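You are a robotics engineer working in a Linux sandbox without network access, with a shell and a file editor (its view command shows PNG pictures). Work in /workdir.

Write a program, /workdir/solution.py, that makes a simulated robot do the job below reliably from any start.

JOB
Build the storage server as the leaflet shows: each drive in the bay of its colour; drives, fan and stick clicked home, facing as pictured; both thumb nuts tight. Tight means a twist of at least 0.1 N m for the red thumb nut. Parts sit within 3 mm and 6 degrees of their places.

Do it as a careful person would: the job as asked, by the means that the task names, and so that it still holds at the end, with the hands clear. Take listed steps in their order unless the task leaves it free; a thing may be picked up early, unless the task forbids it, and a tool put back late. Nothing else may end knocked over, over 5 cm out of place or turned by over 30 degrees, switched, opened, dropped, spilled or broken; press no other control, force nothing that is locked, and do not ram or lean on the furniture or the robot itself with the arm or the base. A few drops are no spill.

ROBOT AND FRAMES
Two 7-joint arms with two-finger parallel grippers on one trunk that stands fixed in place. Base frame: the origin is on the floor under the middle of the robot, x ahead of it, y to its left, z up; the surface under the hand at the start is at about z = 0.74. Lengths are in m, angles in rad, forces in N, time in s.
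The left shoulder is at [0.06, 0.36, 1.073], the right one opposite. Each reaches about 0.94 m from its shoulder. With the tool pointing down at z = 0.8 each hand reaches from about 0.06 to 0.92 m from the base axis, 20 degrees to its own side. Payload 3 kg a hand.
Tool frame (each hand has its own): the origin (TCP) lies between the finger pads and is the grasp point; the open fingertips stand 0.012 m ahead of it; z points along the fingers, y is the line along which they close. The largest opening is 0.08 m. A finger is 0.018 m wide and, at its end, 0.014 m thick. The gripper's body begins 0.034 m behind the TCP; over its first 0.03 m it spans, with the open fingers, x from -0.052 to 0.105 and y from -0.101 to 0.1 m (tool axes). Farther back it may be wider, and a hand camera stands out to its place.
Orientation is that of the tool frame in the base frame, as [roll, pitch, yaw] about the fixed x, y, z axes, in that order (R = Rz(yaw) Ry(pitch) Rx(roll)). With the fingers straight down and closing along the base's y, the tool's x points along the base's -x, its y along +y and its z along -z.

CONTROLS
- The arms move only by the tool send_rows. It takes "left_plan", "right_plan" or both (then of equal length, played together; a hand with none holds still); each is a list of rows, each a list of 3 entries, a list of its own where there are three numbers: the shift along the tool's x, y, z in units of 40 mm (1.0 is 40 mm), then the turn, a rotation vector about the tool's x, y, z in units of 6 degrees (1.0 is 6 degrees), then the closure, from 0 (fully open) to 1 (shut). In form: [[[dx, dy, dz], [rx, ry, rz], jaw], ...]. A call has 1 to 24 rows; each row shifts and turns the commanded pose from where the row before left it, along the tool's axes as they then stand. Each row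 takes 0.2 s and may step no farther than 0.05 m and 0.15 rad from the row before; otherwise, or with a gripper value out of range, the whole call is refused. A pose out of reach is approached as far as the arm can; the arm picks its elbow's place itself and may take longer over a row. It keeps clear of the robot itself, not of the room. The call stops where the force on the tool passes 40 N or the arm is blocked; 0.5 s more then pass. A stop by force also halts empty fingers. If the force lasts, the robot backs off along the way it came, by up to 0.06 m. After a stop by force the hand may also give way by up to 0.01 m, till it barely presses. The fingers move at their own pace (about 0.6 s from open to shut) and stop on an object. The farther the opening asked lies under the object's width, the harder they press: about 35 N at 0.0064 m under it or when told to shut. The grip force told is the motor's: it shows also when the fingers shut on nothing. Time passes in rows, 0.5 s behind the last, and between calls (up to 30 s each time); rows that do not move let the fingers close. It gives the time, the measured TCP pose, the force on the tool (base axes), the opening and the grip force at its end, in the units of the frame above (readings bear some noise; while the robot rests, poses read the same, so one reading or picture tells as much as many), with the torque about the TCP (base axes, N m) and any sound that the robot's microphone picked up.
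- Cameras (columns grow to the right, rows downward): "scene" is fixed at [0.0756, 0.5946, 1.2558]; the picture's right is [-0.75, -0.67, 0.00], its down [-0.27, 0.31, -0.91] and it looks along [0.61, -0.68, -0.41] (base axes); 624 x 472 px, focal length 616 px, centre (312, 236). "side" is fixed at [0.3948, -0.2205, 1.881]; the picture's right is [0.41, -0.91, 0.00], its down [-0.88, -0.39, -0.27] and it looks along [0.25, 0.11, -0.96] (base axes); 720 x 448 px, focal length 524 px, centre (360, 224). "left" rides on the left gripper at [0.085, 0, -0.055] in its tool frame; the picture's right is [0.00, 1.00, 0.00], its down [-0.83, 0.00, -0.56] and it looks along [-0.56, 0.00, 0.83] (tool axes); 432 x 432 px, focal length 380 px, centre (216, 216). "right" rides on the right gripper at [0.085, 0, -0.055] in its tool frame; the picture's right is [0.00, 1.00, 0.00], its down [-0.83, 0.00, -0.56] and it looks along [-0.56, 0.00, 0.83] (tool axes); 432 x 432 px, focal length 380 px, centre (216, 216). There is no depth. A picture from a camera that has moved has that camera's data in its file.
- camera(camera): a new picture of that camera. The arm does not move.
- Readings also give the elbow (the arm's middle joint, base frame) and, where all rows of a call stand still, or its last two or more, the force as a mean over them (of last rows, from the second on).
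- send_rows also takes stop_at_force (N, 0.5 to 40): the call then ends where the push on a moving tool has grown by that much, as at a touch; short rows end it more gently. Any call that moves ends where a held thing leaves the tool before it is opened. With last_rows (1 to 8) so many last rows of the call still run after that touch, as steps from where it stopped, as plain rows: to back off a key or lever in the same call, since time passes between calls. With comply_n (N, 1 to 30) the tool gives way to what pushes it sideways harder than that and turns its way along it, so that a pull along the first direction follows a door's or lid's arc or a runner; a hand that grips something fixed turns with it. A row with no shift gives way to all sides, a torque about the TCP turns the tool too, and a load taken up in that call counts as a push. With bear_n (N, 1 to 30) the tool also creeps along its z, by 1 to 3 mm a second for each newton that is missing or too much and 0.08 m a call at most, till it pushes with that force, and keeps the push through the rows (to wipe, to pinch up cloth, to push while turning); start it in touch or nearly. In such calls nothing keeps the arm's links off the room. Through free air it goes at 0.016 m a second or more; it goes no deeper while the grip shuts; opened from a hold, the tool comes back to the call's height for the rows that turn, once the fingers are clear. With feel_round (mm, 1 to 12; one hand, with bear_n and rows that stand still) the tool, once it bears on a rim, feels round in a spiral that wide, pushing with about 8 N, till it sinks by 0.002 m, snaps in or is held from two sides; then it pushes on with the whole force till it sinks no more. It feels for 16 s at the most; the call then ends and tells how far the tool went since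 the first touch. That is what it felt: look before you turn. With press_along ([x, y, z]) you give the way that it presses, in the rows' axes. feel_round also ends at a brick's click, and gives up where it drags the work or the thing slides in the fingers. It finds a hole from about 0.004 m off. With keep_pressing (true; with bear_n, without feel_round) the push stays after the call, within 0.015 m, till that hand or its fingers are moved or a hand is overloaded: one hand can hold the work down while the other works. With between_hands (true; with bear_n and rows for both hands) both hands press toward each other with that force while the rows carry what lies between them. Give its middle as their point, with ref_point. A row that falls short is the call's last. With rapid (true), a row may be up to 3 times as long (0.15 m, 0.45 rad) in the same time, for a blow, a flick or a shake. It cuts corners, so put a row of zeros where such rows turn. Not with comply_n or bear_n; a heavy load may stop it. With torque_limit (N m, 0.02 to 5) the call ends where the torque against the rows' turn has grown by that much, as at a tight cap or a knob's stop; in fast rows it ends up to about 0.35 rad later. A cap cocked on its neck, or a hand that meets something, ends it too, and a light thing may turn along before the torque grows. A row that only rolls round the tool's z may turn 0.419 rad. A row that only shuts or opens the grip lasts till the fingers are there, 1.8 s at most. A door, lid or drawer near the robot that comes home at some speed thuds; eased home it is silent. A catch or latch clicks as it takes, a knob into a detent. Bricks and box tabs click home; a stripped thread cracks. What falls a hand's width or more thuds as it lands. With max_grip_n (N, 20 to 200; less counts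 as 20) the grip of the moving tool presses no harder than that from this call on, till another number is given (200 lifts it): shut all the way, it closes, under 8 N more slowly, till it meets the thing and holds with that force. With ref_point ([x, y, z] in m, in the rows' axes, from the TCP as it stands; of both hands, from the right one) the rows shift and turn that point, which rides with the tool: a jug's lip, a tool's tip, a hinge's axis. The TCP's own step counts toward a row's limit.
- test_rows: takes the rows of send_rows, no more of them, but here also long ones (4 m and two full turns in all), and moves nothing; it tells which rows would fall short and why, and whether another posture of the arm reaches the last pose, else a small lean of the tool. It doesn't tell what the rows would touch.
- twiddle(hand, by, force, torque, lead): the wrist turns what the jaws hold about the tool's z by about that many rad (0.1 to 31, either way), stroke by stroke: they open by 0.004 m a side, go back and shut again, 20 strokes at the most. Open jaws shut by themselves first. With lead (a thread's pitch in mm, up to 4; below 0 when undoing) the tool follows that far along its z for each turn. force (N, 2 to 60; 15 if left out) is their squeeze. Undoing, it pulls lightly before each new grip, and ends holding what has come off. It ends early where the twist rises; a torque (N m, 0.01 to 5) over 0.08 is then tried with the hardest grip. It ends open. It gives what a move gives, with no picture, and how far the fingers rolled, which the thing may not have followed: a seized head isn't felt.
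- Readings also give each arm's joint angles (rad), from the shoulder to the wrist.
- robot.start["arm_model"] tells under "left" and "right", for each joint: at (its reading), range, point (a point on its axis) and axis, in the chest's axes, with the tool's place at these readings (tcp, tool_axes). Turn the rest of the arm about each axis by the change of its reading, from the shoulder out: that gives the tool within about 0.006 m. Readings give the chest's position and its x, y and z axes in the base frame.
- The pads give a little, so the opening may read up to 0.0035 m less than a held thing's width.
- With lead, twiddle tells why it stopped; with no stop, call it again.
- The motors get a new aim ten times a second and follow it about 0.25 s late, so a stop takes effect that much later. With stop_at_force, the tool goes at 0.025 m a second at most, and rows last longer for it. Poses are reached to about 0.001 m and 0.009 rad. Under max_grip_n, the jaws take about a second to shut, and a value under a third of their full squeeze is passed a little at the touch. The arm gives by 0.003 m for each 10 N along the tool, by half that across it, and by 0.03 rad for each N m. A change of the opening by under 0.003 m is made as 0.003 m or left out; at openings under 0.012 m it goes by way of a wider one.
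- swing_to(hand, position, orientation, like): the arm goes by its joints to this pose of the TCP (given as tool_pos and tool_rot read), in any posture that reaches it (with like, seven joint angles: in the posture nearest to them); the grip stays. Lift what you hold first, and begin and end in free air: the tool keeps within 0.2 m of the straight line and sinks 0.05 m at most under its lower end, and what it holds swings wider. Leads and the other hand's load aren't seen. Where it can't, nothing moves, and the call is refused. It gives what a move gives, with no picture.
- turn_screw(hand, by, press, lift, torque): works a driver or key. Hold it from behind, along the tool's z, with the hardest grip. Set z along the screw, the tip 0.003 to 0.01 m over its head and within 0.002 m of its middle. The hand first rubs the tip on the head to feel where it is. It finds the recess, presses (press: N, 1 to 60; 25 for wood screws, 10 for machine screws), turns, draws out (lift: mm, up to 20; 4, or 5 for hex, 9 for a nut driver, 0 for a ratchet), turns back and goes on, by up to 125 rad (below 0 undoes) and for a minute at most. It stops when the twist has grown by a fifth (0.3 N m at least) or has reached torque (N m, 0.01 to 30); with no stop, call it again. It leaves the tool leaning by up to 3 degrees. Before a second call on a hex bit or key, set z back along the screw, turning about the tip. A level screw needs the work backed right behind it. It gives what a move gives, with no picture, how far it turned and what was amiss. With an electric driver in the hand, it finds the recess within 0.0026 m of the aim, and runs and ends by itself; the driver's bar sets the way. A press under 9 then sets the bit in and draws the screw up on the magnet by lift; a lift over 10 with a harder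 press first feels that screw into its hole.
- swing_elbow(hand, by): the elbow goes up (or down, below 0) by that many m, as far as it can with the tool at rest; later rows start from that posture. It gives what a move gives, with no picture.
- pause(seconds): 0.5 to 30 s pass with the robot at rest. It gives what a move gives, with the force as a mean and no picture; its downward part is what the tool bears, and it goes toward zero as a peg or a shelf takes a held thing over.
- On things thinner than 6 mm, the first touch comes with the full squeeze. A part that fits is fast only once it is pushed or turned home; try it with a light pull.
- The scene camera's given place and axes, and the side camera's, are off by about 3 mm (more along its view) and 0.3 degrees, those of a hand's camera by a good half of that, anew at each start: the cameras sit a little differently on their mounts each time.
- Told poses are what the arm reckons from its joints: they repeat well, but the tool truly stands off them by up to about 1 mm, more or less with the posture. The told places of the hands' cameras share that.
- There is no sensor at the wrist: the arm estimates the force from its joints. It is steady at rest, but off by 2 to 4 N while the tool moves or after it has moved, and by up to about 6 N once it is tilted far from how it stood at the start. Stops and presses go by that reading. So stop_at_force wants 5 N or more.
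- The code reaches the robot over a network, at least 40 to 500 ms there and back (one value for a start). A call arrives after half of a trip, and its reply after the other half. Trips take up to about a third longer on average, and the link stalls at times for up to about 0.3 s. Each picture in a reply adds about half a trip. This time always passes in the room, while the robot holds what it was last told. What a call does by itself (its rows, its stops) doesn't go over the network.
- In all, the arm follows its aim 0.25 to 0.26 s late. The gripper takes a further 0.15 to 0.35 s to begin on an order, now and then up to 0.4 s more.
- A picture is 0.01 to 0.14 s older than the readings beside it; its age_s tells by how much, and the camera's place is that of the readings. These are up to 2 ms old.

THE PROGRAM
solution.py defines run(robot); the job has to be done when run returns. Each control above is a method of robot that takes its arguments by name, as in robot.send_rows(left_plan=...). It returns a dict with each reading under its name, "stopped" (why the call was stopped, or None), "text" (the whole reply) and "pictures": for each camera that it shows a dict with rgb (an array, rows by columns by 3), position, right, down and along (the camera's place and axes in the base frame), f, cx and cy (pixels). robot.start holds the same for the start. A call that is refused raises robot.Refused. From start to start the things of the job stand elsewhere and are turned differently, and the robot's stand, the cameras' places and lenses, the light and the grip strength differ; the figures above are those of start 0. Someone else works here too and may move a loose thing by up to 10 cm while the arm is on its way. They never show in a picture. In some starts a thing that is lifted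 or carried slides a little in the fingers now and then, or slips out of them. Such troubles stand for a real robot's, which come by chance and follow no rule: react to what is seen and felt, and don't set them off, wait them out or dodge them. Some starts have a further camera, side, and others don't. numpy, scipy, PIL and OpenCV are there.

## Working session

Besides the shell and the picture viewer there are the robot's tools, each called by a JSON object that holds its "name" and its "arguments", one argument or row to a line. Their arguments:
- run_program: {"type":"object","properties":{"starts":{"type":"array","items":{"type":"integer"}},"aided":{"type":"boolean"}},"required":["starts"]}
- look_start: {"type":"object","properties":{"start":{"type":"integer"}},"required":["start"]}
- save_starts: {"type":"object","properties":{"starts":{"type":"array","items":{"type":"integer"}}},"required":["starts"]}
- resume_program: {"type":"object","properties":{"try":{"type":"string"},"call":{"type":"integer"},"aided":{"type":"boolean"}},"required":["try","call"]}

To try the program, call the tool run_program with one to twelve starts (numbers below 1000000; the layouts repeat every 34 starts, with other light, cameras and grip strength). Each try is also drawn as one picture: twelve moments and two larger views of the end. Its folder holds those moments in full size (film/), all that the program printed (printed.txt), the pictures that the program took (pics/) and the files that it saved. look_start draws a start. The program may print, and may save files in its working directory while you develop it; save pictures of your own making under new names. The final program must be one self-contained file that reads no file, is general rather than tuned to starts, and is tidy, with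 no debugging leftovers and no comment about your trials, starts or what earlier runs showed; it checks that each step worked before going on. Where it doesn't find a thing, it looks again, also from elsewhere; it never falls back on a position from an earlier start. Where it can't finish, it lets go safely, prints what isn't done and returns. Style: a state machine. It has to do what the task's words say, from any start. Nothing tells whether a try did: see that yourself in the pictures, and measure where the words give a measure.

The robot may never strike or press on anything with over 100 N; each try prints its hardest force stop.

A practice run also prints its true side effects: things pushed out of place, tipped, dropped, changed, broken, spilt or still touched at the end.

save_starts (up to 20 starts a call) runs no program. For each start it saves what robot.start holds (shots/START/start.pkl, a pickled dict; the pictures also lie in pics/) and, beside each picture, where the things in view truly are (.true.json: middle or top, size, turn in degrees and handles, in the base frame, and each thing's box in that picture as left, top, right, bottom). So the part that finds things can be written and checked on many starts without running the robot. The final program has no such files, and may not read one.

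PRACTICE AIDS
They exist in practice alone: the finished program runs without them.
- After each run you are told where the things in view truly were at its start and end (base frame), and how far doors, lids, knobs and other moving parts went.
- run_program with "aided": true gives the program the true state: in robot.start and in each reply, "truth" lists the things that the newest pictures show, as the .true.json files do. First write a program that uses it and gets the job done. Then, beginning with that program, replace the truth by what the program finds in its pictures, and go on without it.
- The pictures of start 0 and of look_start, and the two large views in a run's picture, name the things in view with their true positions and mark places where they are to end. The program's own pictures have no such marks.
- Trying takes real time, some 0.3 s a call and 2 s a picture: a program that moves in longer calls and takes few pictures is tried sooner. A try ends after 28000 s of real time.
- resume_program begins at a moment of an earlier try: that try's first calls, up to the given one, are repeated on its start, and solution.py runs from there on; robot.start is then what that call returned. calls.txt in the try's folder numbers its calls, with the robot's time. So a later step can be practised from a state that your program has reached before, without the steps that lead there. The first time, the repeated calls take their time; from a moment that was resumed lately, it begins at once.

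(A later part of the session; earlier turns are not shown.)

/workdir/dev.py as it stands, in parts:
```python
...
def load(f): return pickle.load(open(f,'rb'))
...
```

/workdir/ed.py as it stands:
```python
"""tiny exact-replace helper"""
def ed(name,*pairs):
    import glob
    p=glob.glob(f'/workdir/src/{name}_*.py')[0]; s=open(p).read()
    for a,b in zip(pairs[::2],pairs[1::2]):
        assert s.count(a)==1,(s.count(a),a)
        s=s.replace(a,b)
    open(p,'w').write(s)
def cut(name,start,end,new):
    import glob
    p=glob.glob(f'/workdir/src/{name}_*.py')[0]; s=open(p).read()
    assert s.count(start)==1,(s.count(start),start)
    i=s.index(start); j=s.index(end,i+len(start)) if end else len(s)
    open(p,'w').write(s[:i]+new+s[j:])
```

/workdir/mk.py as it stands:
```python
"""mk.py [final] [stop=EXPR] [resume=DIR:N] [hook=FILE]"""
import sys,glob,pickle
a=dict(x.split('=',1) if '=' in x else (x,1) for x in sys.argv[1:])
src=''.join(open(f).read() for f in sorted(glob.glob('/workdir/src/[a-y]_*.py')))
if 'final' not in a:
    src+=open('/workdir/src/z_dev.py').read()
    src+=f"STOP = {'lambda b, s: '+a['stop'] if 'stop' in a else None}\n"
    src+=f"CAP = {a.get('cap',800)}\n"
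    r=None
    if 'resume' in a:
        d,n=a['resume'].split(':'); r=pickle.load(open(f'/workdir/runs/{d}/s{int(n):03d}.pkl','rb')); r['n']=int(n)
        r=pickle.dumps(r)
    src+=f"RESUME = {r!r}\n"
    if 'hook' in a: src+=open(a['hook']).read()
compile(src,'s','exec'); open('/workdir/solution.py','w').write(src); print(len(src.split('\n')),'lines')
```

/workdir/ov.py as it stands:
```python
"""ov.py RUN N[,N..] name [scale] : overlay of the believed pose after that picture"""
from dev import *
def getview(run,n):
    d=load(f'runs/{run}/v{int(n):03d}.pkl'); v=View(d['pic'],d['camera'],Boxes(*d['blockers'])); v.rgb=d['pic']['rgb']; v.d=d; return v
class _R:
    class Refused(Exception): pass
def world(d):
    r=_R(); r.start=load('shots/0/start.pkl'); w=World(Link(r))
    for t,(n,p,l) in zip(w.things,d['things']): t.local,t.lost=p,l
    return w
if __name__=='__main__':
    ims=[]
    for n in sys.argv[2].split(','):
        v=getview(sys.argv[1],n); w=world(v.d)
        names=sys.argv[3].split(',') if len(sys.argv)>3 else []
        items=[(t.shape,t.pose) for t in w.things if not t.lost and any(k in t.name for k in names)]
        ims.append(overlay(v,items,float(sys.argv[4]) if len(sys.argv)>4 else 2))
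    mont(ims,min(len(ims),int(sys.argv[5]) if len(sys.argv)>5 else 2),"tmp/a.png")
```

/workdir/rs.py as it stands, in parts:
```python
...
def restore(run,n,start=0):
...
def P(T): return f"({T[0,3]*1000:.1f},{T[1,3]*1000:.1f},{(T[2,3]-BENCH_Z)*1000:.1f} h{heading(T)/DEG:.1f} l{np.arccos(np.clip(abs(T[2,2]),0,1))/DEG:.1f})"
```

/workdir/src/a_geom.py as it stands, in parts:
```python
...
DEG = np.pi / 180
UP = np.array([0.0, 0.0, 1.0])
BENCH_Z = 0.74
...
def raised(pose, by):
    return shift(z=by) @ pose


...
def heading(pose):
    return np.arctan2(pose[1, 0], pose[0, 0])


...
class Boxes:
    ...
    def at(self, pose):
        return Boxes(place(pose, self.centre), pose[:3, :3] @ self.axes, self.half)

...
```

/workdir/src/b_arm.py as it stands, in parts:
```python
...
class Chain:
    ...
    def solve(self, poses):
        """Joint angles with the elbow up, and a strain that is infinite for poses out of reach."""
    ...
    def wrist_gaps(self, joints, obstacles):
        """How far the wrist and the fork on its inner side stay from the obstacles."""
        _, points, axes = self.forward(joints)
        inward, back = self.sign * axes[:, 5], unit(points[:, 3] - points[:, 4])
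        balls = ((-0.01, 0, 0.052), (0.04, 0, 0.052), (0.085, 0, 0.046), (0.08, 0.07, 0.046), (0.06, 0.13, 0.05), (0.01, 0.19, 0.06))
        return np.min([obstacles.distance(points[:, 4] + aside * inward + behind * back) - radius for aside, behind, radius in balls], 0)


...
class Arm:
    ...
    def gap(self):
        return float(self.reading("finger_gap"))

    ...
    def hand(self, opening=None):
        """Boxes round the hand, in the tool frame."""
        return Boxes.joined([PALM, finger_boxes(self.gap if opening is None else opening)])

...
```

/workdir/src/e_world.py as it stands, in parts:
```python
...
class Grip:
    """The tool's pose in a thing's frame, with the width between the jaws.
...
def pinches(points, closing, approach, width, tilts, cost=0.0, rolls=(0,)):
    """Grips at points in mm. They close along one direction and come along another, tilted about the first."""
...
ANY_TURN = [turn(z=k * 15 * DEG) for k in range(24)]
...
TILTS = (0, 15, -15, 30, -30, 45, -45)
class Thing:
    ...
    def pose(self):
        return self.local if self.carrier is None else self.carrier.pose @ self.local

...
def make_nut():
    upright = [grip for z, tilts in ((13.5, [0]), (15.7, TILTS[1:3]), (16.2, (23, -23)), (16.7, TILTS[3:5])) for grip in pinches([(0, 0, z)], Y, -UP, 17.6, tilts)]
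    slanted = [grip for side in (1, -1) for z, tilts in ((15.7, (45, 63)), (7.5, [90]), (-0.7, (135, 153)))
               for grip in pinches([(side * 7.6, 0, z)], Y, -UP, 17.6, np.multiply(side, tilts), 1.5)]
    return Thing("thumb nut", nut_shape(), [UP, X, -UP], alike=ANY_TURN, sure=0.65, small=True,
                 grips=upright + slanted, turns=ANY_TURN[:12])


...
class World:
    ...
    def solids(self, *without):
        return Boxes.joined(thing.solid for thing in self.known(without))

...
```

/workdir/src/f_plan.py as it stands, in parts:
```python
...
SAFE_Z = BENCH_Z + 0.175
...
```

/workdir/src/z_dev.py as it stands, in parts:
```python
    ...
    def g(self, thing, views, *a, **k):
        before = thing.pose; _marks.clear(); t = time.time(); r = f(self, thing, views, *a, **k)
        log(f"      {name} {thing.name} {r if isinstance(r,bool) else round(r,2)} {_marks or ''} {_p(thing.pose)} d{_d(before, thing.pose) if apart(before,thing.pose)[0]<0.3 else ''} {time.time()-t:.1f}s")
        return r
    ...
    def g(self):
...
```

```bash
cd /workdir && cat src/b_arm.py src/z_dev.py; cat L.sh lg.sh nutv.py rs.py
```

```text
# ---------------------------------------------------------------- the arms

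class Trouble(Exception):
    """A step did not work out."""


DOWN = turn(y=np.pi)
CAMERA = shift(0.085, 0, -0.055) @ frame(rotation=np.transpose([[0, 1, 0], [-0.8267, 0, -0.5627], [-0.5627, 0, 0.8267]]))
FULL_OPENING = 0.08
FINGERTIP = 0.012
OUT_OF_REACH = "out of reach"


def finger_boxes(opening):
    inner = opening / 2 / MM
    steps = ((9.3, 14.5, -6, 12), (9.5, 17.3, -9, -6), (10, 19.7, -13, -9), (10, 22.6, -18, -13), (10.5, 26.5, -34, -18))
    return Boxes.spanning([[(-half, half), (sign * inner, sign * (inner + thick)), (back, front)]
                           for sign in (-1, 1) for half, thick, back, front in steps])


PALM = Boxes.spanning([[(-22, 22), (-103, 103), (-50, -34)], [(-31, 31), (-103, 103), (-110, -50)],
                       [(-52, -30), (-16, 16), (-83, -45)], [(78, 108), (-16, 16), (-85, -48)],
                       [(30, 90), (-16, 16), (-100, -68)], [(-44, 44), (-44, 44), (-290, -110)]])


def rod(start, end, radius):
    along = unit(end - start)
    across = unit(np.cross(along, UP + 1e-3))
    axes = np.transpose([along, across, np.cross(along, across)])
    return Boxes((start + end) / 2, axes, [np.linalg.norm(end - start) / 2 + radius, radius, radius])


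class Chain:
    """Kinematics of one arm, for many poses at once."""

    def __init__(self, model, chest, side):
        self.rest = np.array(model["at"])
        self.low, self.high = np.transpose(model["range"]) + [[0.08], [-0.08]]
        self.low[3] = 0.75
        self.points = place(chest, model["point"])
        self.axes = unit(np.array(model["axis"])) @ chest[:3, :3].T
        self.tool = chest @ frame(model["tcp"], Rotation.from_matrix(np.transpose(model["tool_axes"])).as_matrix())
        self.sign = 1 if side == "right" else -1

    def forward(self, joints):
        """Tool poses, joint points and joint axes."""
        moved = np.tile(np.eye(4), (len(joints), 1, 1))
        points, axes = [], []
        for point, axis, angle in zip(self.points, self.axes, (joints - self.rest).T):
            points.append(moved[:, :3, :3] @ point + moved[:, :3, 3])
            axes.append(moved[:, :3, :3] @ axis)
            step = np.tile(np.eye(4), (len(joints), 1, 1))
            step[:, :3, :3] = Rotation.from_rotvec(angle[:, None] * axis).as_matrix()
            step[:, :3, 3] = point - step[:, :3, :3] @ point
            moved = moved @ step
        return moved @ self.tool, np.stack(points, 1), np.stack(axes, 1)

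    def bearing(self, pose):
        wrist = place(pose, [0, 0, -0.207]) - self.points[0]
        return np.arctan2(wrist[1], wrist[0])

    def split(self, pose):
        """Position, lean from straight down, and spin counted within the last joint's range."""
        axis = np.cross(-UP, pose[:3, 2])
        lean = unit(axis) * np.arctan2(np.linalg.norm(axis), -pose[2, 2])
        middle = self.bearing(pose) + self.sign * np.pi / 4
        spin = middle + wrapped(heading(turn(*-lean) @ pose @ DOWN) - middle)
        return np.r_[pose[:3, 3], lean[:2], spin]

    def between(self, start, goal, step):
        """Poses from start to goal, turning the way round that the wrist can."""
        a, b = self.split(start), self.split(goal)
        angle = np.linalg.norm(b[3:5] - a[3:5]) + abs(b[5] - a[5])
        count = int(max(np.linalg.norm(b[:3] - a[:3]) / step, angle / min(3.5 * step, 0.14))) + 1
        return [shift(*c[:3]) @ turn(*c[3:5]) @ turn(z=c[5]) @ DOWN for c in np.linspace(a, b, count + 1)[1:]]

    def solve(self, poses):
        """Joint angles with the elbow up, and a strain that is infinite for poses out of reach."""
        goals = np.array(poses)
        bearing = np.array([self.bearing(pose) for pose in poses])
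        spin = np.array([self.split(pose)[5] for pose in poses])
        joints = np.tile([0, 0.4, 0, 1.6, 0, 1.0, 0], (len(goals), 1))
        joints[:, 0], joints[:, 6] = self.sign * bearing, self.sign * (bearing - spin)
        for gain in [0.3] * 14 + [0.0] * 6:
            joints = np.clip(joints, self.low, self.high)
            tools, points, axes = self.forward(joints)
            error = np.c_[goals[:, :3, 3] - tools[:, :3, 3],
                          0.2 * Rotation.from_matrix(goals[:, :3, :3] @ tools[:, :3, :3].transpose(0, 2, 1)).as_rotvec()]
            slope = np.concatenate([np.cross(axes, tools[:, None, :3, 3] - points), 0.2 * axes], axis=2)
            pull = -gain * joints * [0, 0, 1, 0, 0.3, 0, 0]
            rest = error - np.einsum("njk,nj->nk", slope, pull)
            solved = np.linalg.solve(slope.transpose(0, 2, 1) @ slope + 2e-4 * np.eye(6), rest[..., None])
            joints = joints + np.clip(pull + (slope @ solved)[..., 0], -0.4, 0.4)
        room = np.minimum(joints - self.low, self.high - joints)
        strain = np.exp(-np.maximum(room, 0) / 0.25).sum(1)
        return joints, np.where(np.linalg.norm(error, axis=1) < 1.5 * MM, strain, np.inf)

    def links(self, joints):
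        """Boxes round the upper arm, forearm and wrist, for each set of joint angles."""
        tools, points, _ = self.forward(joints)
        return [Boxes.joined([rod(p[1], p[3], 0.065), rod(p[3], p[4], 0.055), rod(p[4], place(tool, [0, 0, -0.207]), 0.045)])
                for tool, p in zip(tools, points)]

    def wrist_gaps(self, joints, obstacles):
        """How far the wrist and the fork on its inner side stay from the obstacles."""
        _, points, axes = self.forward(joints)
        inward, back = self.sign * axes[:, 5], unit(points[:, 3] - points[:, 4])
        balls = ((-0.01, 0, 0.052), (0.04, 0, 0.052), (0.085, 0, 0.046), (0.08, 0.07, 0.046), (0.06, 0.13, 0.05), (0.01, 0.19, 0.06))
        return np.min([obstacles.distance(points[:, 4] + aside * inward + behind * back) - radius for aside, behind, radius in balls], 0)


class Link:
    """The robot and its newest readings."""

    def __init__(self, robot):
        self.robot = robot
        self.readings = dict(robot.start)
        self.clicked = False

    def call(self, control, **arguments):
        try:
            reply = getattr(self.robot, control)(**arguments)
        except self.robot.Refused as refusal:
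            raise Trouble(f"{control} was refused: {refusal}") from refusal
        self.readings.update(reply)
        self.clicked |= "snap" in reply["text"]
        return reply


class Arm:
    """One arm: its readings, its room in space and its plain moves."""

    def __init__(self, link, side):
        self.link, self.side = link, side
        start = link.readings
        chest = frame(start["chest position"], np.transpose(start["chest axes"]))
        self.chain = Chain(start["arm_model"][side], chest, side)
        self.opening = min(self.gap, FULL_OPENING)
        self.camera_offset = None
        self.exact = None
        self.width = 0.0

    def reading(self, name):
        return np.array(self.link.readings[f"{self.side}_{name}"], float)

    @property
    def pose(self):
        """The tool's pose: as the newest picture tells it, which is the finer measure, until the arm moves."""
        if self.exact is not None:
            return self.exact
        return frame(self.reading("tool_pos"), Rotation.from_euler("xyz", self.reading("tool_rot")).as_matrix())

    @property
    def gap(self):
        return float(self.reading("finger_gap"))

    @property
    def empty(self):
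        """Whether the jaws have shut farther than the thing that they held would let them."""
        return self.gap < max(self.width - 4 * MM, 0.4 * self.width)

    @property
    def wandered(self):
        """How far the upper arm has rolled away from the posture with the elbow up, for which paths are planned."""
        return abs(self.reading("joint angles")[2] - self.chain.solve([self.pose])[0][0, 2])

    def hand(self, opening=None):
        """Boxes round the hand, in the tool frame."""
        return Boxes.joined([PALM, finger_boxes(self.gap if opening is None else opening)])

    def body(self):
        return Boxes.joined([self.hand().at(self.pose), *self.chain.links(self.reading("joint angles")[None])])

    def send(self, steps, **options):
        """Sends steps given in the tool frame, and returns the reply."""
        closure = float(np.clip(1 - self.opening / FULL_OPENING, 0, 1))
        rows = [[(step[:3] / 0.04).tolist(), (step[3:] / (6 * DEG)).tolist(), closure] for step in map(untwist, steps)]
        self.exact = None
        return self.link.call("send_rows", **{f"{self.side}_plan": rows}, **options)

    def follow(self, poses, **options):
        """Runs through the poses, and returns why it was stopped, if it was."""
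        steps = [inverse(a) @ b for a, b in zip([self.pose, *poses], poses)]
        for first in range(0, len(steps), 24):
            stopped = self.send(steps[first:first + 24], **options)["stopped"]
            if stopped:
                return stopped
            if apart(self.pose, poses[:first + 24][-1])[0] > 0.02:
                return OUT_OF_REACH
        return None

    def creep(self, corners, force):
        """Goes slowly from corner to corner, and stops where the push grows by this force."""
        corners = [self.pose, *corners]
        return self.follow([pose for a, b in zip(corners, corners[1:]) for pose in self.chain.between(a, b, 2 * MM) + [b]], stop_at_force=force)

    def straighten(self):
        """Swings into the posture with the elbow up. The hand must be in free air."""
        position, orientation, like = self.reading("tool_pos"), self.reading("tool_rot"), self.chain.solve([self.pose])[0][0]
        self.exact = None
        self.link.call("swing_to", hand=self.side, position=position.tolist(), orientation=orientation.tolist(), like=like.tolist())

    def set_opening(self, opening, **options):
        self.opening = opening
        return self.send([np.eye(4)] * 2, **options)


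# ================================================================ development hooks (not part of the final program)
import pickle, time, re, traceback
np.set_printoptions(precision=1, suppress=True, linewidth=200)
_log = None
_B = None
_n = [0]; _n0 = [0]; _t0 = time.time()
def log(*a):
    _log.write(' '.join(map(str, a)) + '\n'); _log.flush()
def _p(T):
    return f"({T[0,3]*1000:.1f},{T[1,3]*1000:.1f},{(T[2,3]-BENCH_Z)*1000:.1f} h{heading(T)/DEG:.1f} l{np.arccos(np.clip(abs(T[2,2]),0,1))/DEG:.1f})"
def _d(A, B):
    s = untwist(inverse(A) @ B); return f"{s[:3]*1000}{s[3:]/DEG}"
_call = Link.call
def _c(self, control, **k):
    if _n[0] - _n0[0] > CAP or time.time() - _t0 > 7000: raise RuntimeError('development cap')
    r = _call(self, control, **k); _n[0] += 1
    side = k.get('hand') or k.get('camera') or ('left' if 'left_plan' in k else 'right')
    extra = ' | '.join(l for l in r['text'].split('\n') if l.strip() and 'mean force' not in l and 'stops so far' not in l and not re.match(r'(t|left_\w+|right_\w+|\w+ angles|chest \w+|truth|\w+ joints allow.*?):', l))
    if control != 'camera':
        opt = {a: b for a, b in k.items() if 'plan' not in a and a != 'hand'}
        n = len(k.get(side + '_plan', ()))
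        P = np.array(r[side + '_tool_pos']) * 1000 - [0, 0, 740]
        log(f"   #{_n[0]} t{r['t']:.0f} {side[0]} {control if control!='send_rows' else n} {opt or ''} p{P} F{np.array(r[side+'_force'])} gap{r[side+'_finger_gap']*1000:.1f}/{r[side+'_finger_force']:.0f}", extra[:400])
    else:
        self.pic = r['pictures'][side]
    if 'truth' in r: self.truth = r['truth']
    return r
Link.call = _c
_pic = World.picture
def _picture(self, arm):
    v = _pic(self, arm); v.n = _n[0]
    pickle.dump(dict(pic=self.link.pic, camera=v.camera, blockers=(v.blockers.centre, v.blockers.axes, v.blockers.half), tool=arm.pose, side=arm.side, gap=arm.gap,
                     things=[(t.name, t.pose, t.lost) for t in self.things], truth=getattr(self.link, 'truth', None)), open(f'v{_n[0]:03d}.pkl', 'wb'))
    log(f"   #{_n[0]} picture {arm.side}")
    return v
World.picture = _picture
_bf = best_fit
def best_fit(shape, guesses, *a, **k):
    p, m = _bf(shape, guesses, *a, **k); _marks.append(round(m, 2)); return p, m
_marks = []
def _wrap(name):
    f = getattr(World, name)
    def g(self, thing, views, *a, **k):
        before = thing.pose; _marks.clear(); t = time.time(); r = f(self, thing, views, *a, **k)
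        log(f"      {name} {thing.name} {r if isinstance(r,bool) else round(r,2)} {_marks or ''} {_p(thing.pose)} d{_d(before, thing.pose) if apart(before,thing.pose)[0]<0.3 else ''} {time.time()-t:.1f}s")
        return r
    setattr(World, name, g)
for _name in ('locate', 'refine', 'gauge'): _wrap(_name)
def _state(s):
    f = getattr(Build, s)
    def g(self):
        log(f"{s.upper()} {self.thing.name if self.thing and s not in ('choose','survey','slide') else ''}"); t = time.time()
        if STOP and STOP(self, s): return State.DONE
        if s == 'choose':
            pickle.dump(dict(things=[(t.local, t.lost, None if t.carrier is None else getattr(t.carrier, 'side', 'chassis')) for t in self.world.things],
                             fallen=[(t.fallen, t.origin) for t in self.world.things], done=[x.done for x in self.steps], aligned=self.aligned, arms=[(a.camera_offset, a.opening, a.width) for a in self.world.arms],
                             model=self.link.readings['arm_model'], readings={k: v for k, v in self.link.readings.items() if k not in ('pictures','truth')}, thing=self.thing and self.world.things.index(self.thing)), open(f's{_n[0]:03d}.pkl', 'wb'))
        try: r = f(self)
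        except Trouble as e:
            log('TROUBLE', e); raise
        if s == 'choose' and r in (State.PICK, State.CARRY, State.HAND_OVER):
            c = self.plan
            log(f"   plan {self.thing.name} {'seat' if c.final else 'relay'} {c.first.arm.side} cost{c.first.cost:.2f} tool{_p(self.thing.pose@c.first.grip.pose)} goal{c.goal is not None and _p(c.goal)}", f"via {_p(c.meeting)} tool{_p(c.meeting@c.second.grip.pose)}" if c.second else '', f'{time.time()-t:.1f}s')
        return r
    setattr(Build, s, g)
for _s in State:
    if hasattr(Build, _s.name.lower()): _state(_s.name.lower())
def run(robot):
    global _log, _B
    _log = open('log.txt', 'w'); t = time.time()
    saved = pickle.loads(RESUME) if RESUME else None
    if saved and 'arm_model' not in robot.start: robot.start['arm_model'] = saved['model']
    _B = b = Build(robot)
    if saved:
        _n0[0] = _n[0] = saved['n']; w = b.world
        for th, (local, lost, car) in zip(w.things, saved['things']):
            th.gripped, th.local, th.lost, th.carrier = local, local, lost, {None: None, 'chassis': w.chassis, 'left': w.arms[0], 'right': w.arms[1]}[car]
        for th, f in zip(w.things, saved.get('fallen', ())): th.fallen, th.origin = f
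        for x, d in zip(b.steps, saved['done']): x.done = d
        for a, (o, op, wd) in zip(w.arms, saved['arms']): a.camera_offset, a.opening, a.width = o, op, wd
        b.aligned = saved['aligned']; b.thing = None if saved['thing'] is None else w.things[saved['thing']]
        _sv = Build.survey
        def once(self):
            Build.survey = _sv; return State.CHOOSE
        Build.survey = once
    try: b.run()
    except Exception:
        log(traceback.format_exc()); print(traceback.format_exc()[-600:])
    log(f"END done={sum(x.done for x in b.steps)} real {time.time()-t:.0f}s cpu {time.process_time():.0f}s sim {b.link.readings['t']:.0f}s")
#!/bin/bash
# L.sh RUN LINEFROM LINETO [width]
sed -n "$2,$3p" runs/$1*/log.txt | sed "s/{'stop_at_force': \([0-9]*\)}/f\1/; s/stopped in row \([0-9]*\) ([a-z]* hand): the force on the tool ch[a-z]* by/STOP\1/; s/ as much as was asked.*got//; s/; the commanded pose is now the measured one//; s/, 'press_along': \[[^]]*\]//; s/ [0-9.]*s$//; s/|\? \?hardest press of base, trunk or arm so far: [0-9]* N//; s/  */ /g; s/\[ /[/g" | grep -v "picture [lr]" | cut -c1-${4:-170}
#!/bin/bash
# lg.sh RUN FROM TO  (call numbers)
awk -v a=$2 -v b=${3:-99999} '{ if (match($0,/^   #[0-9]+/)) n=substr($0,5,RLENGTH-4)+0; if (n>=a && n<=b) print }' runs/$1*/log.txt | sed "s/left_mean force.*\]//; s/{'stop_at_force': \([0-9]*\)}/f\1/; s/stopped in row \([0-9]*\) ([a-z]* hand): the force on the tool ch[a-z]* by/STOP\1/; s/|\? \?stops so far: [0-9]*, the hardest at [0-9]* N//; s/ as much as was asked.*got//; s/  */ /g; s/\[ /[/g" | grep -v "picture [lr]" | cut -c1-${4:-170}
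"""nutv.py RUN N,N.. x y z : crops round a point, with the marks of each rest"""
from rs import *
from ov import world
import dev
run=sys.argv[1]; p=np.array(list(map(float,sys.argv[3:6])))/1000+[0,0,BENCH_Z]; ims=[]
for n in sys.argv[2].split(','):
    v=getview(run,n); w=world(v.d); px=v.project(p)[0]; nut=min(w.nuts,key=lambda t:np.linalg.norm(t.pose[:3,3]-p))
    others=w.opaques(nut); depths=[v.open_depth(others)]; nut.fallen=len(sys.argv)>6; nut.origin=nut.pose; res=[]
    for rank,g in enumerate(w.guesses(nut,[v],depths)):
        res.append(best_fit(nut.shape,g,[v],others,depths,rank==0,nut.fallen))
    print(n,[f"{m:.2f}{P(q) if q is not None and m>0.4 else ''}" for q,m in res])
    def crop(im,s): 
        im=cv2.copyMakeBorder(im,400,400,400,400,0); c=(px*s).astype(int)+400; r=int(min(max(0.022*v.focal/v.project(p)[1],18),55)*s); return cv2.resize(im[c[1]-r:c[1]+r,c[0]-r:c[0]+r],(220,220))
    ims.append(crop(overlay(v,[],6,1.0),6))
    for q,m in sorted(res,key=lambda r:-r[1])[:3]: ims.append(crop(overlay(v,[(nut.shape,q)] if q is not None else [],6),6))
mont(ims,8 if len(ims)>8 else 4,'tmp/a.png')
"""restore a Build offline from sNNN.pkl"""
from dev import *
from ov import getview
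class R:
    class Refused(Exception): pass
def restore(run,n,start=0):
    s=load(glob.glob(f'runs/{run}*/s{n:03d}.pkl')[0]); r=R(); r.start=s.get('readings') or load(f'shots/{start}/start.pkl')
    b=Build(r); w=b.world
    for th,(local,lost,car) in zip(w.things,s['things']):
        th.gripped,th.local,th.lost,th.carrier=local,local,lost,{None:None,'chassis':w.chassis,'left':w.arms[0],'right':w.arms[1]}[car]
    for th,f in zip(w.things,s.get('fallen',())): th.fallen,th.origin=f
    for x,d in zip(b.steps,s['done']): x.done=d
    for a,(o,op,wd) in zip(w.arms,s['arms']): a.camera_offset,a.opening,a.width=o,op,wd
    b.aligned=s['aligned']; b.thing=None if s['thing'] is None else w.things[s['thing']]
    return b
def P(T): return f"({T[0,3]*1000:.1f},{T[1,3]*1000:.1f},{(T[2,3]-BENCH_Z)*1000:.1f} h{heading(T)/DEG:.1f} l{np.arccos(np.clip(abs(T[2,2]),0,1))/DEG:.1f})"
```

```bash
cd /workdir && ls runs | tail -30 | tr '\n' ' '; echo; d=$(ls -d runs/035*73* | head -1); echo $d; grep -n "DRAG\|TROUBLE\|thumb nut" $d/log.txt | cut -c1-170 | head -30
```

```text
033_start85 033_start88 033_start89 033_start90 033_start91 033_start93 033_start96 033_start99 034_start0 034_start12 034_start16 034_start24 034_start26 034_start9 035_start107 035_start108 035_start110 035_start129 035_start73 035_start83 035_start84 035_start88 035_start89 035_start90 035_start91 035_start93 036_start129 036_start71 036_start83 036_start93 
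runs/035_start73
32:      locate thumb nut True [0.0, 0.85] (620.2,-24.3,0.0 h-90.0 l0.0) d 1.2s
33:      locate thumb nut True [0.0, 0.77] (896.5,-119.8,0.0 h-90.0 l0.0) d 1.2s
35:   plan thumb nut relay right cost1.80 tool(620.2,-24.3,16.7 h15.0 l30.0) goal(588.8,269.0,0.0 h-90.0 l0.0)  28.9s
36:PICK thumb nut
39:      locate thumb nut True [0.79] (619.1,-25.6,0.0 h-90.0 l0.0) d[ 1.3 -1.1  0. ][-0.  0.  0.] 0.0s
42:      locate thumb nut True [0.76] (619.7,-25.4,0.0 h-90.0 l0.0) d[-0.2  0.6  0. ][-0.  0.  0.] 0.0s
46:CARRY thumb nut
50:      gauge thumb nut 0.54  (589.1,269.0,6.1 h-90.0 l0.0) d[ 0.2 -0.4 -0.2][ 0.5  0.1 -0. ] 0.1s
51:SET_DOWN thumb nut
56:      locate thumb nut True [0.77] (589.4,268.6,0.1 h-90.1 l0.0) d[0.5 0.3 0.2][ 0.  -0.1  0. ] 0.0s
73:DRAG thumb nut
81:      locate thumb nut True [0.76] (895.0,-113.1,0.0 h-90.0 l0.0) d[-6.7 -1.6  0. ][-0. -0.  0.] 0.0s
83:DRAG thumb nut
90:      locate thumb nut True [0.02, 0.76] (890.7,-99.0,0.0 h-90.0 l0.1) d[-14.1  -4.3   0. ][-0. -0.  0.] 0.1s
92:DRAG thumb nut
99:      locate thumb nut True [0.77] (894.8,-89.9,0.0 h-90.0 l0.1) d[-9.1  4.1  0. ][ 0. -0. -0.] 0.0s
101:DRAG thumb nut
108:      locate thumb nut True [0.03, 0.66] (879.9,-79.2,0.0 h-90.0 l0.0) d[-10.7 -14.9   0. ][0.  0.1 0. ] 0.1s
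110:   plan thumb nut relay right cost4.90 tool(879.9,-79.2,16.7 h30.0 l30.0) goal(746.7,-431.5,0.0 h90.0 l0.0)  7.5s
111:PICK thumb nut
114:      locate thumb nut True [0.66] (879.8,-78.8,0.0 h-90.0 l0.0) d[-0.4 -0.1  0. ][-0.  0.  0.] 0.1s
117:      locate thumb nut False [0.55, 0.56, 0.46, 0.54] (879.8,-78.8,0.0 h-90.0 l0.0) d[0. 0. 0.][0. 0. 0.] 0.7s
135:      locate thumb nut True [0.0, 0.68] (882.8,-79.6,0.0 h-90.0 l0.0) d[ 0.8  3.  -0. ][ 0. -0.  0.] 0.3s
137:DRAG thumb nut
144:      locate thumb nut False [0.62, 0.62, 0.23, 0.57] (882.8,-79.6,0.0 h-90.0 l0.0) d[0. 0. 0.][0. 0. 0.] 0.3s
161:      locate thumb nut True [0.0, 0.69] (879.4,-78.4,0.0 h-90.0 l0.0) d[-1.2 -3.4  0. ][ 0. -0.  0.] 0.3s
163:   plan thumb nut relay right cost5.00 tool(879.4,-78.4,16.7 h30.0 l30.0) goal(746.7,-431.5,0.0 h90.0 l0.0)  6.9s
164:PICK thumb nut
167:      locate thumb nut True [0.68] (879.6,-79.0,0.0 h-90.0 l0.0) d[ 0.7  0.2 -0. ][-0. -0.  0.] 0.0s
170:      locate thumb nut False [0.56, 0.56, 0.44, 0.52] (879.6,-79.0,0.0 h-90.0 l0.0) d[0. 0. 0.][0. 0. 0.] 0.4s
```

```bash
cd /workdir && ./L.sh 035_start73 57 112 150; ls runs/035_start73/*.pkl | xargs -n1 basename | tr '\n' ' ' | cut -c1-600; ls runs/035_start73/film
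```

```text
CHOOSE 
SLIDE 
 #28 t102 r 24 p[765.9 -94.2 187.8] F[-0.3 0. 1.1] gap79.9/0 
 locate chassis True [0.67] (768.0,-111.2,-0.1 h-90.4 l0.1) d[1. -0. -0.6][-0.1 0. -0.1]
 #30 t107 r 10 f10 p[768. -95.2 97.9] F[0. -0.3 2.2] gap79.9/0 
 locate chassis True [0.59] (767.7,-111.0,-0.3 h-90.2 l0.1) d[-0.2 -0.3 -0.2][0. 0. 0.1]
 #32 t110 r 6 f10 p[767.3 -94.5 58.1] F[0.1 -1.1 2.7] gap79.9/0 
 #33 t112 r 2 p[766.8 -94.5 57.3] F[0.2 -0.8 1.3] gap76.9/43 
 #34 t115 r 14 p[666.5 -114.3 56.7] F[1.4 -1.2 -8.2] gap76.9/42 
 #35 t117 r 2 p[667.3 -113.8 56.9] F[0.4 0.6 1.4] gap79.9/0 
 #36 t120 r 12 p[667.7 -113.4 191.9] F[0.1 -0.1 0.3] gap79.9/0 
 locate chassis True [0.67] (667.1,-127.5,-0.4 h-90.5 l0.3) d[-2.8 0.6 0.6][-0.1 -0.3 -0.4]
CHOOSE 
DRAG thumb nut
 #38 t134 r 24 p[870.8 -122. 190. ] F[0.7 -0.8 1.7] gap0.0/32 
 #39 t135 r 2 p[888.3 -123.4 190. ] F[0.8 -0.5 0.4] gap0.0/32 
 #40 t142 r 15 f8 p[888.2 -124.2 33. ] F[1.1 -0.2 2.1] gap0.0/32 
 #41 t145 r 12 f6 p[889.4 -124. 28.7] F[0.6 -0.6 1.8] gap0.0/32 STOP10
 #42 t148 r 10 f25 p[869.4 -89.7 25.6] F[1.1 -1.6 1.5] gap0.0/32 
 #43 t151 r 14 p[870. -89.5 190. ] F[1.4 0.1 0.5] gap0.0/32 
 locate thumb nut True [0.76] (895.0,-113.1,0.0 h-90.0 l0.0) d[-6.7 -1.6 0. ][-0. -0. 0.]
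CHOOSE 
DRAG thumb nut
 #45 t160 r 2 p[886.5 -118.3 189.7] F[1.4 -0.2 1. ] gap0.0/32 
 #46 t167 r 15 f8 p[886.5 -116.3 35.4] F[1.5 0.1 1.5] gap0.0/32 
 #47 t170 r 12 f6 p[886.8 -117. 27.8] F[0.9 -0.2 2.9] gap0.0/32 STOP10
 #48 t172 r 10 f25 p[867.4 -82.7 24.7] F[2.2 -0.6 2.7] gap0.0/32 
 #49 t176 r 14 p[867. -82.9 190.1] F[0.6 -0.4 -0.7] gap0.0/32 
 locate thumb nut True [0.02, 0.76] (890.7,-99.0,0.0 h-90.0 l0.1) d[-14.1 -4.3 0. ][-0. -0. 0.]
CHOOSE 
DRAG thumb nut
 #51 t183 r 1 p[881.6 -104.6 190.3] F[2. -0.4 1.6] gap0.0/32 
 #52 t191 r 16 f8 p[883.8 -102.3 33.9] F[1.2 -1.2 2.6] gap0.0/32 
 #53 t193 r 12 f6 p[883.7 -102.2 28.3] F[1.1 -0.1 1.1] gap0.0/32 STOP11
 #54 t196 r 10 f25 p[863.8 -68.4 25.5] F[1.9 -2.6 1.5] gap0.0/32 
 #55 t200 r 14 p[863.1 -68.7 190.1] F[1.1 0.2 0.5] gap0.0/32 
 locate thumb nut True [0.77] (894.8,-89.9,0.0 h-90.0 l0.1) d[-9.1 4.1 0. ][0. -0. -0.]
CHOOSE 
DRAG thumb nut
 #57 t208 r 2 p[886.3 -95. 189.8] F[1.1 0.6 0.8] gap0.0/32 
 #58 t215 r 15 f8 p[887.9 -93.8 34.1] F[1.3 -0.1 1.6] gap0.0/32 
 #59 t218 r 12 f6 p[888.2 -93.9 28.6] F[1.4 -0.4 3.8] gap0.0/32 STOP9
 #60 t220 r 10 f25 p[853.8 -74.1 25.7] F[3.2 -1.3 1.1] gap0.0/32 
 #61 t224 r 14 p[854. -73.3 189.1] F[1.4 -0.9 0.5] gap0.0/33 
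 locate thumb nut True [0.03, 0.66] (879.9,-79.2,0.0 h-90.0 l0.0) d[-10.7 -14.9 0. ][0. 0.1 0. ]
CHOOSE 
 plan thumb nut relay right cost4.90 tool(879.9,-79.2,16.7 h30.0 l30.0) goal(746.7,-431.5,0.0 h90.0 l0.0) 
PICK thumb nut
 #63 t232 r 2 p[879.8 -80. 190.3] F[0.4 -0.8 0.8] gap37.9/0 
s013.pkl s027.pkl s037.pkl s044.pkl s050.pkl s056.pkl s062.pkl s067.pkl s081.pkl s087.pkl s101.pkl s106.pkl s120.pkl s125.pkl s139.pkl s145.pkl s159.pkl s164.pkl s178.pkl s185.pkl s199.pkl s204.pkl s218.pkl s223.pkl s237.pkl s242.pkl s256.pkl s263.pkl s277.pkl s282.pkl s296.pkl s301.pkl s315.pkl s319.pkl s333.pkl s338.pkl s352.pkl s357.pkl s371.pkl s376.pkl s390.pkl s395.pkl s409.pkl s414.pkl v004.pkl v006.pkl v011.pkl v013.pkl v015.pkl v017.pkl v023.pkl v027.pkl v029.pkl v031.pkl v037.pkl v044.pkl v050.pkl v056.pkl v062.pkl v064.pkl v066.pkl v072.pkl v074.pkl v079.pkl v081.pkl v087.pkl v092.p
00_0s.png
01_67s.png
02_110s.png
03_170s.png
04_248s.png
05_353s.png
06_442s.png
07_621s.png
08_856s.png
09_1062s.png
10_1251s.png
11_1450s.png
```

View /workdir/runs/035_start73/film/03_170s.png

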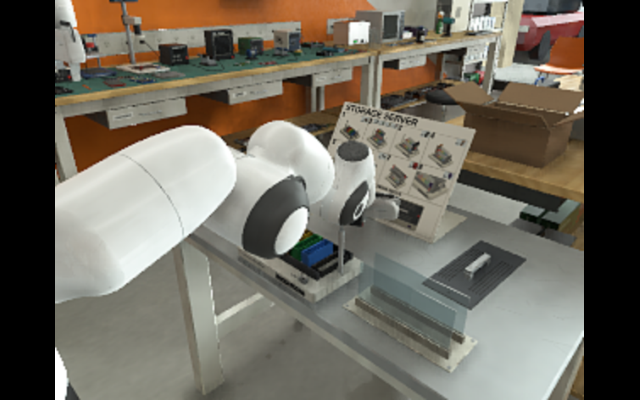

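```bash
cd /workdir && cat > t50.py <<'E'
from rs import *
import sys
b=restore(sys.argv[1],int(sys.argv[2])); w=b.world; pl=b.planner
for t in w.things: print(t.name,P(t.pose),end='; ')
print()
nut=w.nuts[int(sys.argv[3])]; print(P(nut.pose))
for arm in w.arms:
  for tilt in (0,15,23,30,36,42,48):
    z={0:13.5,15:15.7,23:16.2,30:16.7}.get(tilt,15.7); x=0 if tilt<=30 else 3
    gs=[Grip(sp@g.pose,g.width) for g in pinches([(0,0,z)],Y,-UP,17.6,[tilt,-tilt]) for sp in ANY_TURN[:12]]
    tools=[nut.pose@g.pose for g in gs]
    j,s=arm.chain.solve(tools); j2,s2=arm.chain.solve([raised(t,SAFE_Z-BENCH_Z) for t in tools]); ob=w.solids(nut)
    wr=arm.chain.wrist_gaps(j,ob); gap=np.array([arm.hand(0.022).at(t).gap(ob) for t in tools])
    ok=np.isfinite(s)
    print(arm.side,tilt,'reach',ok.sum(),'reach high',(ok&np.isfinite(s2)).sum(),[(round(heading(t)/DEG),round(t[2,0],2),round(x*1000),round(g*1000),bool(np.isfinite(q))) for t,x,g,o,q in zip(tools,wr,gap,ok,s2) if o][:12])
E
python t50.py 035_start73 37 1
```

```text
bench (563.3,-148.8,0.0 h-90.2 l0.1); leaflet (940.0,-93.8,3.0 h-89.7 l0.0); chassis (667.1,-127.5,-0.4 h-90.5 l0.3); lid (912.4,-436.7,0.1 h-2.6 l0.0); panel rack (659.3,-419.6,0.2 h-90.1 l0.1); blue drive (661.5,160.1,4.1 h-90.0 l0.7); green drive (658.4,65.1,4.9 h-90.3 l1.4); yellow drive (662.0,208.3,4.3 h-89.4 l1.5); red drive (662.4,112.8,4.4 h-89.7 l0.8); dust filter (778.5,146.5,4.4 h-89.7 l0.8); boot stick (759.9,207.3,4.2 h-94.0 l3.0); rack (661.4,135.8,0.0 h-90.3 l0.0); side panel (634.9,-419.6,4.1 h-90.1 l0.1); side panel (683.7,-419.6,4.2 h-90.1 l0.1); fan (829.0,264.6,15.2 h43.2 l89.3); thumb nut (589.4,268.6,0.1 h-90.1 l0.0); thumb nut (896.5,-119.8,0.0 h-90.0 l0.0); 
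(896.5,-119.8,0.0 h-90.0 l0.0)
left 0 reach 0 reach high 0 []
left 15 reach 0 reach high 0 []
left 23 reach 0 reach high 0 []
left 30 reach 0 reach high 0 []
left 36 reach 0 reach high 0 []
left 42 reach 0 reach high 0 []
left 48 reach 0 reach high 0 []
right 0 reach 0 reach high 0 []
right 15 reach 0 reach high 0 []
right 23 reach 0 reach high 0 []
right 30 reach 0 reach high 0 []
right 36 reach 5 reach high 5 [(180, np.float64(-0.59), 5, -9, True), (-165, np.float64(-0.59), 17, -9, True), (-150, np.float64(-0.59), 19, -9, True), (0, np.float64(0.59), 5, 1, True), (15, np.float64(0.59), 17, 1, True)]
right 42 reach 8 reach high 8 [(165, np.float64(-0.67), -15, -21, True), (180, np.float64(-0.67), -20, -21, True), (-165, np.float64(-0.67), -4, -21, True), (-150, np.float64(-0.67), 4, -21, True), (-135, np.float64(-0.67), 16, -21, True), (-15, np.float64(0.67), -15, 1, True), (0, np.float64(0.67), -20, 1, True), (15, np.float64(0.67), -4, 1, True)]
right 48 reach 8 reach high 8 [(165, np.float64(-0.74), -30, -32, True), (180, np.float64(-0.74), -44, -32, True), (-165, np.float64(-0.74), -26, -32, True), (-150, np.float64(-0.74), -12, -32, True), (-135, np.float64(-0.74), 16, -32, True), (-15, np.float64(0.74), -30, 1, True), (0, np.float64(0.74), -44, 1, True), (15, np.float64(0.74), -26, 1, True)]
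```

```bash
cd /workdir && python - <<'E'
from ed import *
ed('d','''    upright = [grip for z, tilts in ((13.5, [0]), (15.7, TILTS[1:3]), (16.2, (23, -23)), (16.7, TILTS[3:5])) for grip in pinches([(0, 0, z)], Y, -UP, 17.6, tilts)]
''','''    upright = [grip for z, tilt in ((13.5, 0), (15.7, 15), (16.2, 23), (16.7, 30), (16.7, 36))
               for grip in pinches([(0, 0, z)], Y, -UP, 17.6, {tilt, -tilt})]
''')
E
python mk.py; cat ov.py dev.py | head -70; python - <<'E'
import pickle
d=pickle.load(open('/workdir/runs/035_start73/v066.pkl','rb'))
print([t for t in d['truth'] if 'nut' in str(t)])
E
python nutv.py 035_start73 62,64,66,81,87,92 880 -79 8 f
```

```text
2113 lines
"""ov.py RUN N[,N..] name [scale] : overlay of the believed pose after that picture"""
from dev import *
def getview(run,n):
    d=load(f'runs/{run}/v{int(n):03d}.pkl'); v=View(d['pic'],d['camera'],Boxes(*d['blockers'])); v.rgb=d['pic']['rgb']; v.d=d; return v
class _R:
    class Refused(Exception): pass
def world(d):
    r=_R(); r.start=load('shots/0/start.pkl'); w=World(Link(r))
    for t,(n,p,l) in zip(w.things,d['things']): t.local,t.lost=p,l
    return w
if __name__=='__main__':
    ims=[]
    for n in sys.argv[2].split(','):
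        v=getview(sys.argv[1],n); w=world(v.d)
        names=sys.argv[3].split(',') if len(sys.argv)>3 else []
        items=[(t.shape,t.pose) for t in w.things if not t.lost and any(k in t.name for k in names)]
        ims.append(overlay(v,items,float(sys.argv[4]) if len(sys.argv)>4 else 2))
    mont(ims,min(len(ims),int(sys.argv[5]) if len(sys.argv)>5 else 2),"tmp/a.png")
"""offline helpers"""
import glob,pickle,sys,time,json
_src=''.join(open(f).read() for f in sorted(glob.glob('/workdir/src/[a-y]_*.py')))
exec(compile(_src,'all','exec'))
np.set_printoptions(precision=2,suppress=True,linewidth=180)
def load(f): return pickle.load(open(f,'rb'))
def toolof(p):
    return frame(p['position'],np.transpose([p['right'],p['down'],p['along']]))@inverse(CAMERA)
def mkview(p,offset=(0,0,0),gap=0.08):
    T=toolof(p)
    v=View(p,T@shift(*offset)@CAMERA,finger_boxes(gap).grown(0.002).at(T)); v.rgb=p['rgb']; v.tool=T
    return v
def overlay(v,items,scale=2,gamma=0.7,others=None):
    im=cv2.resize(np.ascontiguousarray(v.rgb[:,:,::-1]),None,fx=scale,fy=scale,interpolation=cv2.INTER_CUBIC)
    im=(255*(im/255.)**gamma).astype(np.uint8)
    allb=Boxes.joined([s.opaque.at(p) for s,p in items]+([others] if others is not None else []))
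    for shape,pose in items:
        e=shape.edges
        P=place(pose,e[:,:3]);T=e[:,3:6]@pose[:3,:3].T;N=e[:,6:9]@pose[:3,:3].T
        te=unit(v.eye-P);N=np.where(e[:,10:]>0,te,N);P=P+e[:,10:]*unit(np.cross(T,te))
        sh=v.shows(P,N,allb)
        a=v.project(P[sh])[0];b=unit(v.project(P[sh]+MM*T[sh])[0]-a)
        for p,t in zip(a,b):
            q=(p+0.5)*scale-0.5
            cv2.line(im,tuple(np.rint((q-2*t)*16).astype(int)),tuple(np.rint((q+2*t)*16).astype(int)),(255,0,255),1,cv2.LINE_AA,4)
    return im
from mont import mont
def crop(rgb,x0,y0,x1,y1,s=5,gamma=0.6):
    im=cv2.resize(np.ascontiguousarray(rgb[y0:y1,x0:x1,::-1]),None,fx=s,fy=s,interpolation=cv2.INTER_CUBIC); return (255*(im/255.)**gamma).astype(np.uint8)
import re
_m=re.search(r'def edge_evidence.*?\n    return .*?\n',_src,re.S).group(0)
exec(re.sub(r'\n    return .*\n','\n    return locals()\n',_m).replace('def edge_evidence','def evidence_locals'))
def silh(shape,pose,view):
    e=shape.edges; P=place(pose,e[:,:3]); T=e[:,3:6]@pose[:3,:3].T
    return P+e[:,10:]*unit(np.cross(T,unit(view.eye-P)))
def bundle(make,par,free,obs,poses,sig,iters=12,psig=3.0,verbose=True,start=3.0):
    """obs: list of (view,key,arg,others); object pose = poses[key] (about own frame, sig[key]) ; shape=make(par,arg).
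    key may be a tuple of keys -> product of poses"""
    par=dict(par); par0=dict(par); keys=list(poses); d={k:np.zeros(6) for k in keys}; n=len(free)+6*len(keys)
    def P(ks,dd):
        T=np.eye(4)
        for k in ks: T=T@poses[k]@twist(dd[k]*sig[k])
        return T
    for it in range(iters):
        s2=max(1.0,start*0.7**it)**2*1.2
        H=np.zeros((n,n)); b=np.zeros(n); tot=0;cnt=0;rms=[]
        cache={}
        for v,ks,arg,others in obs:
            if arg not in cache: cache[arg]=[make(par,arg)]+[make({**par,f:par[f]+0.01},arg) for f in free]
            sh=cache[arg]; T=P(ks,d)
            L=evidence_locals(sh[0],T,v,others,T,np.zeros(6))
            shown=L['shown']; out=L['outward']
[{'name': 'red thumb nut', 'centre': [0.59, 0.269, 0.747], 'size': [0.018, 0.018, 0.015], 'yaw': -156.0, 'tilt': 0, 'foot_top_z': [0.74, 0.755]}, {'name': 'red thumb nut', 'centre': [0.881, -0.079, 0.749], 'size': [0.018, 0.018, 0.015], 'yaw': -129.0, 'tilt': 90, 'foot_top_z': [0.738, 0.76]}]
62 ['0.03', '0.66(879.9,-79.2,0.1 h-83.4 l0.0)', '0.43(875.2,-84.1,7.7 h-132.5 l86.1)', '0.61(880.5,-78.5,11.6 h138.2 l16.6)', '0.00', '0.00', '0.00']
64 ['0.66(879.8,-78.8,-0.0 h-111.7 l0.0)', '0.67(879.9,-79.0,-0.0 h15.2 l0.0)', '0.53(875.8,-84.9,5.3 h-100.4 l79.5)', '0.63(880.5,-78.0,13.2 h130.9 l0.0)', '0.00', '0.00', '0.00']
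66 ['0.55(879.6,-78.1,-0.1 h-99.2 l0.0)', '0.57(879.6,-78.2,-0.1 h-128.5 l0.0)', '0.46(865.8,-91.6,8.6 h109.6 l90.0)', '0.54(880.8,-76.6,13.0 h-167.8 l0.0)', '0.00', '0.00', '0.00']
81 ['0.00', '0.00', '0.00', '0.00', '0.00', '0.00', '0.00']
87 ['0.65(880.5,-81.1,-0.3 h-90.9 l15.1)', '0.66(875.0,-82.3,2.6 h-23.7 l28.9)', '0.22', '0.60(880.7,-79.2,11.5 h24.7 l13.6)', '0.00', '0.00', '0.00']
92 ['0.00', '0.00', '0.19', '0.11', '0.00', '0.00', '0.00']Traceback (most recent call last):
  File "<stdin>", line 2, in <module>
  File "/workdir/ed.py", line 6, in ed
    assert s.count(a)==1,(s.count(a),a)
           ^^^^^^^^^^^^^
AssertionError: (0, '    upright = [grip for z, tilts in ((13.5, [0]), (15.7, TILTS[1:3]), (16.2, (23, -23)), (16.7, TILTS[3:5])) for grip in pinches([(0, 0, z)], Y, -UP, 17.6, tilts)]\n')
```

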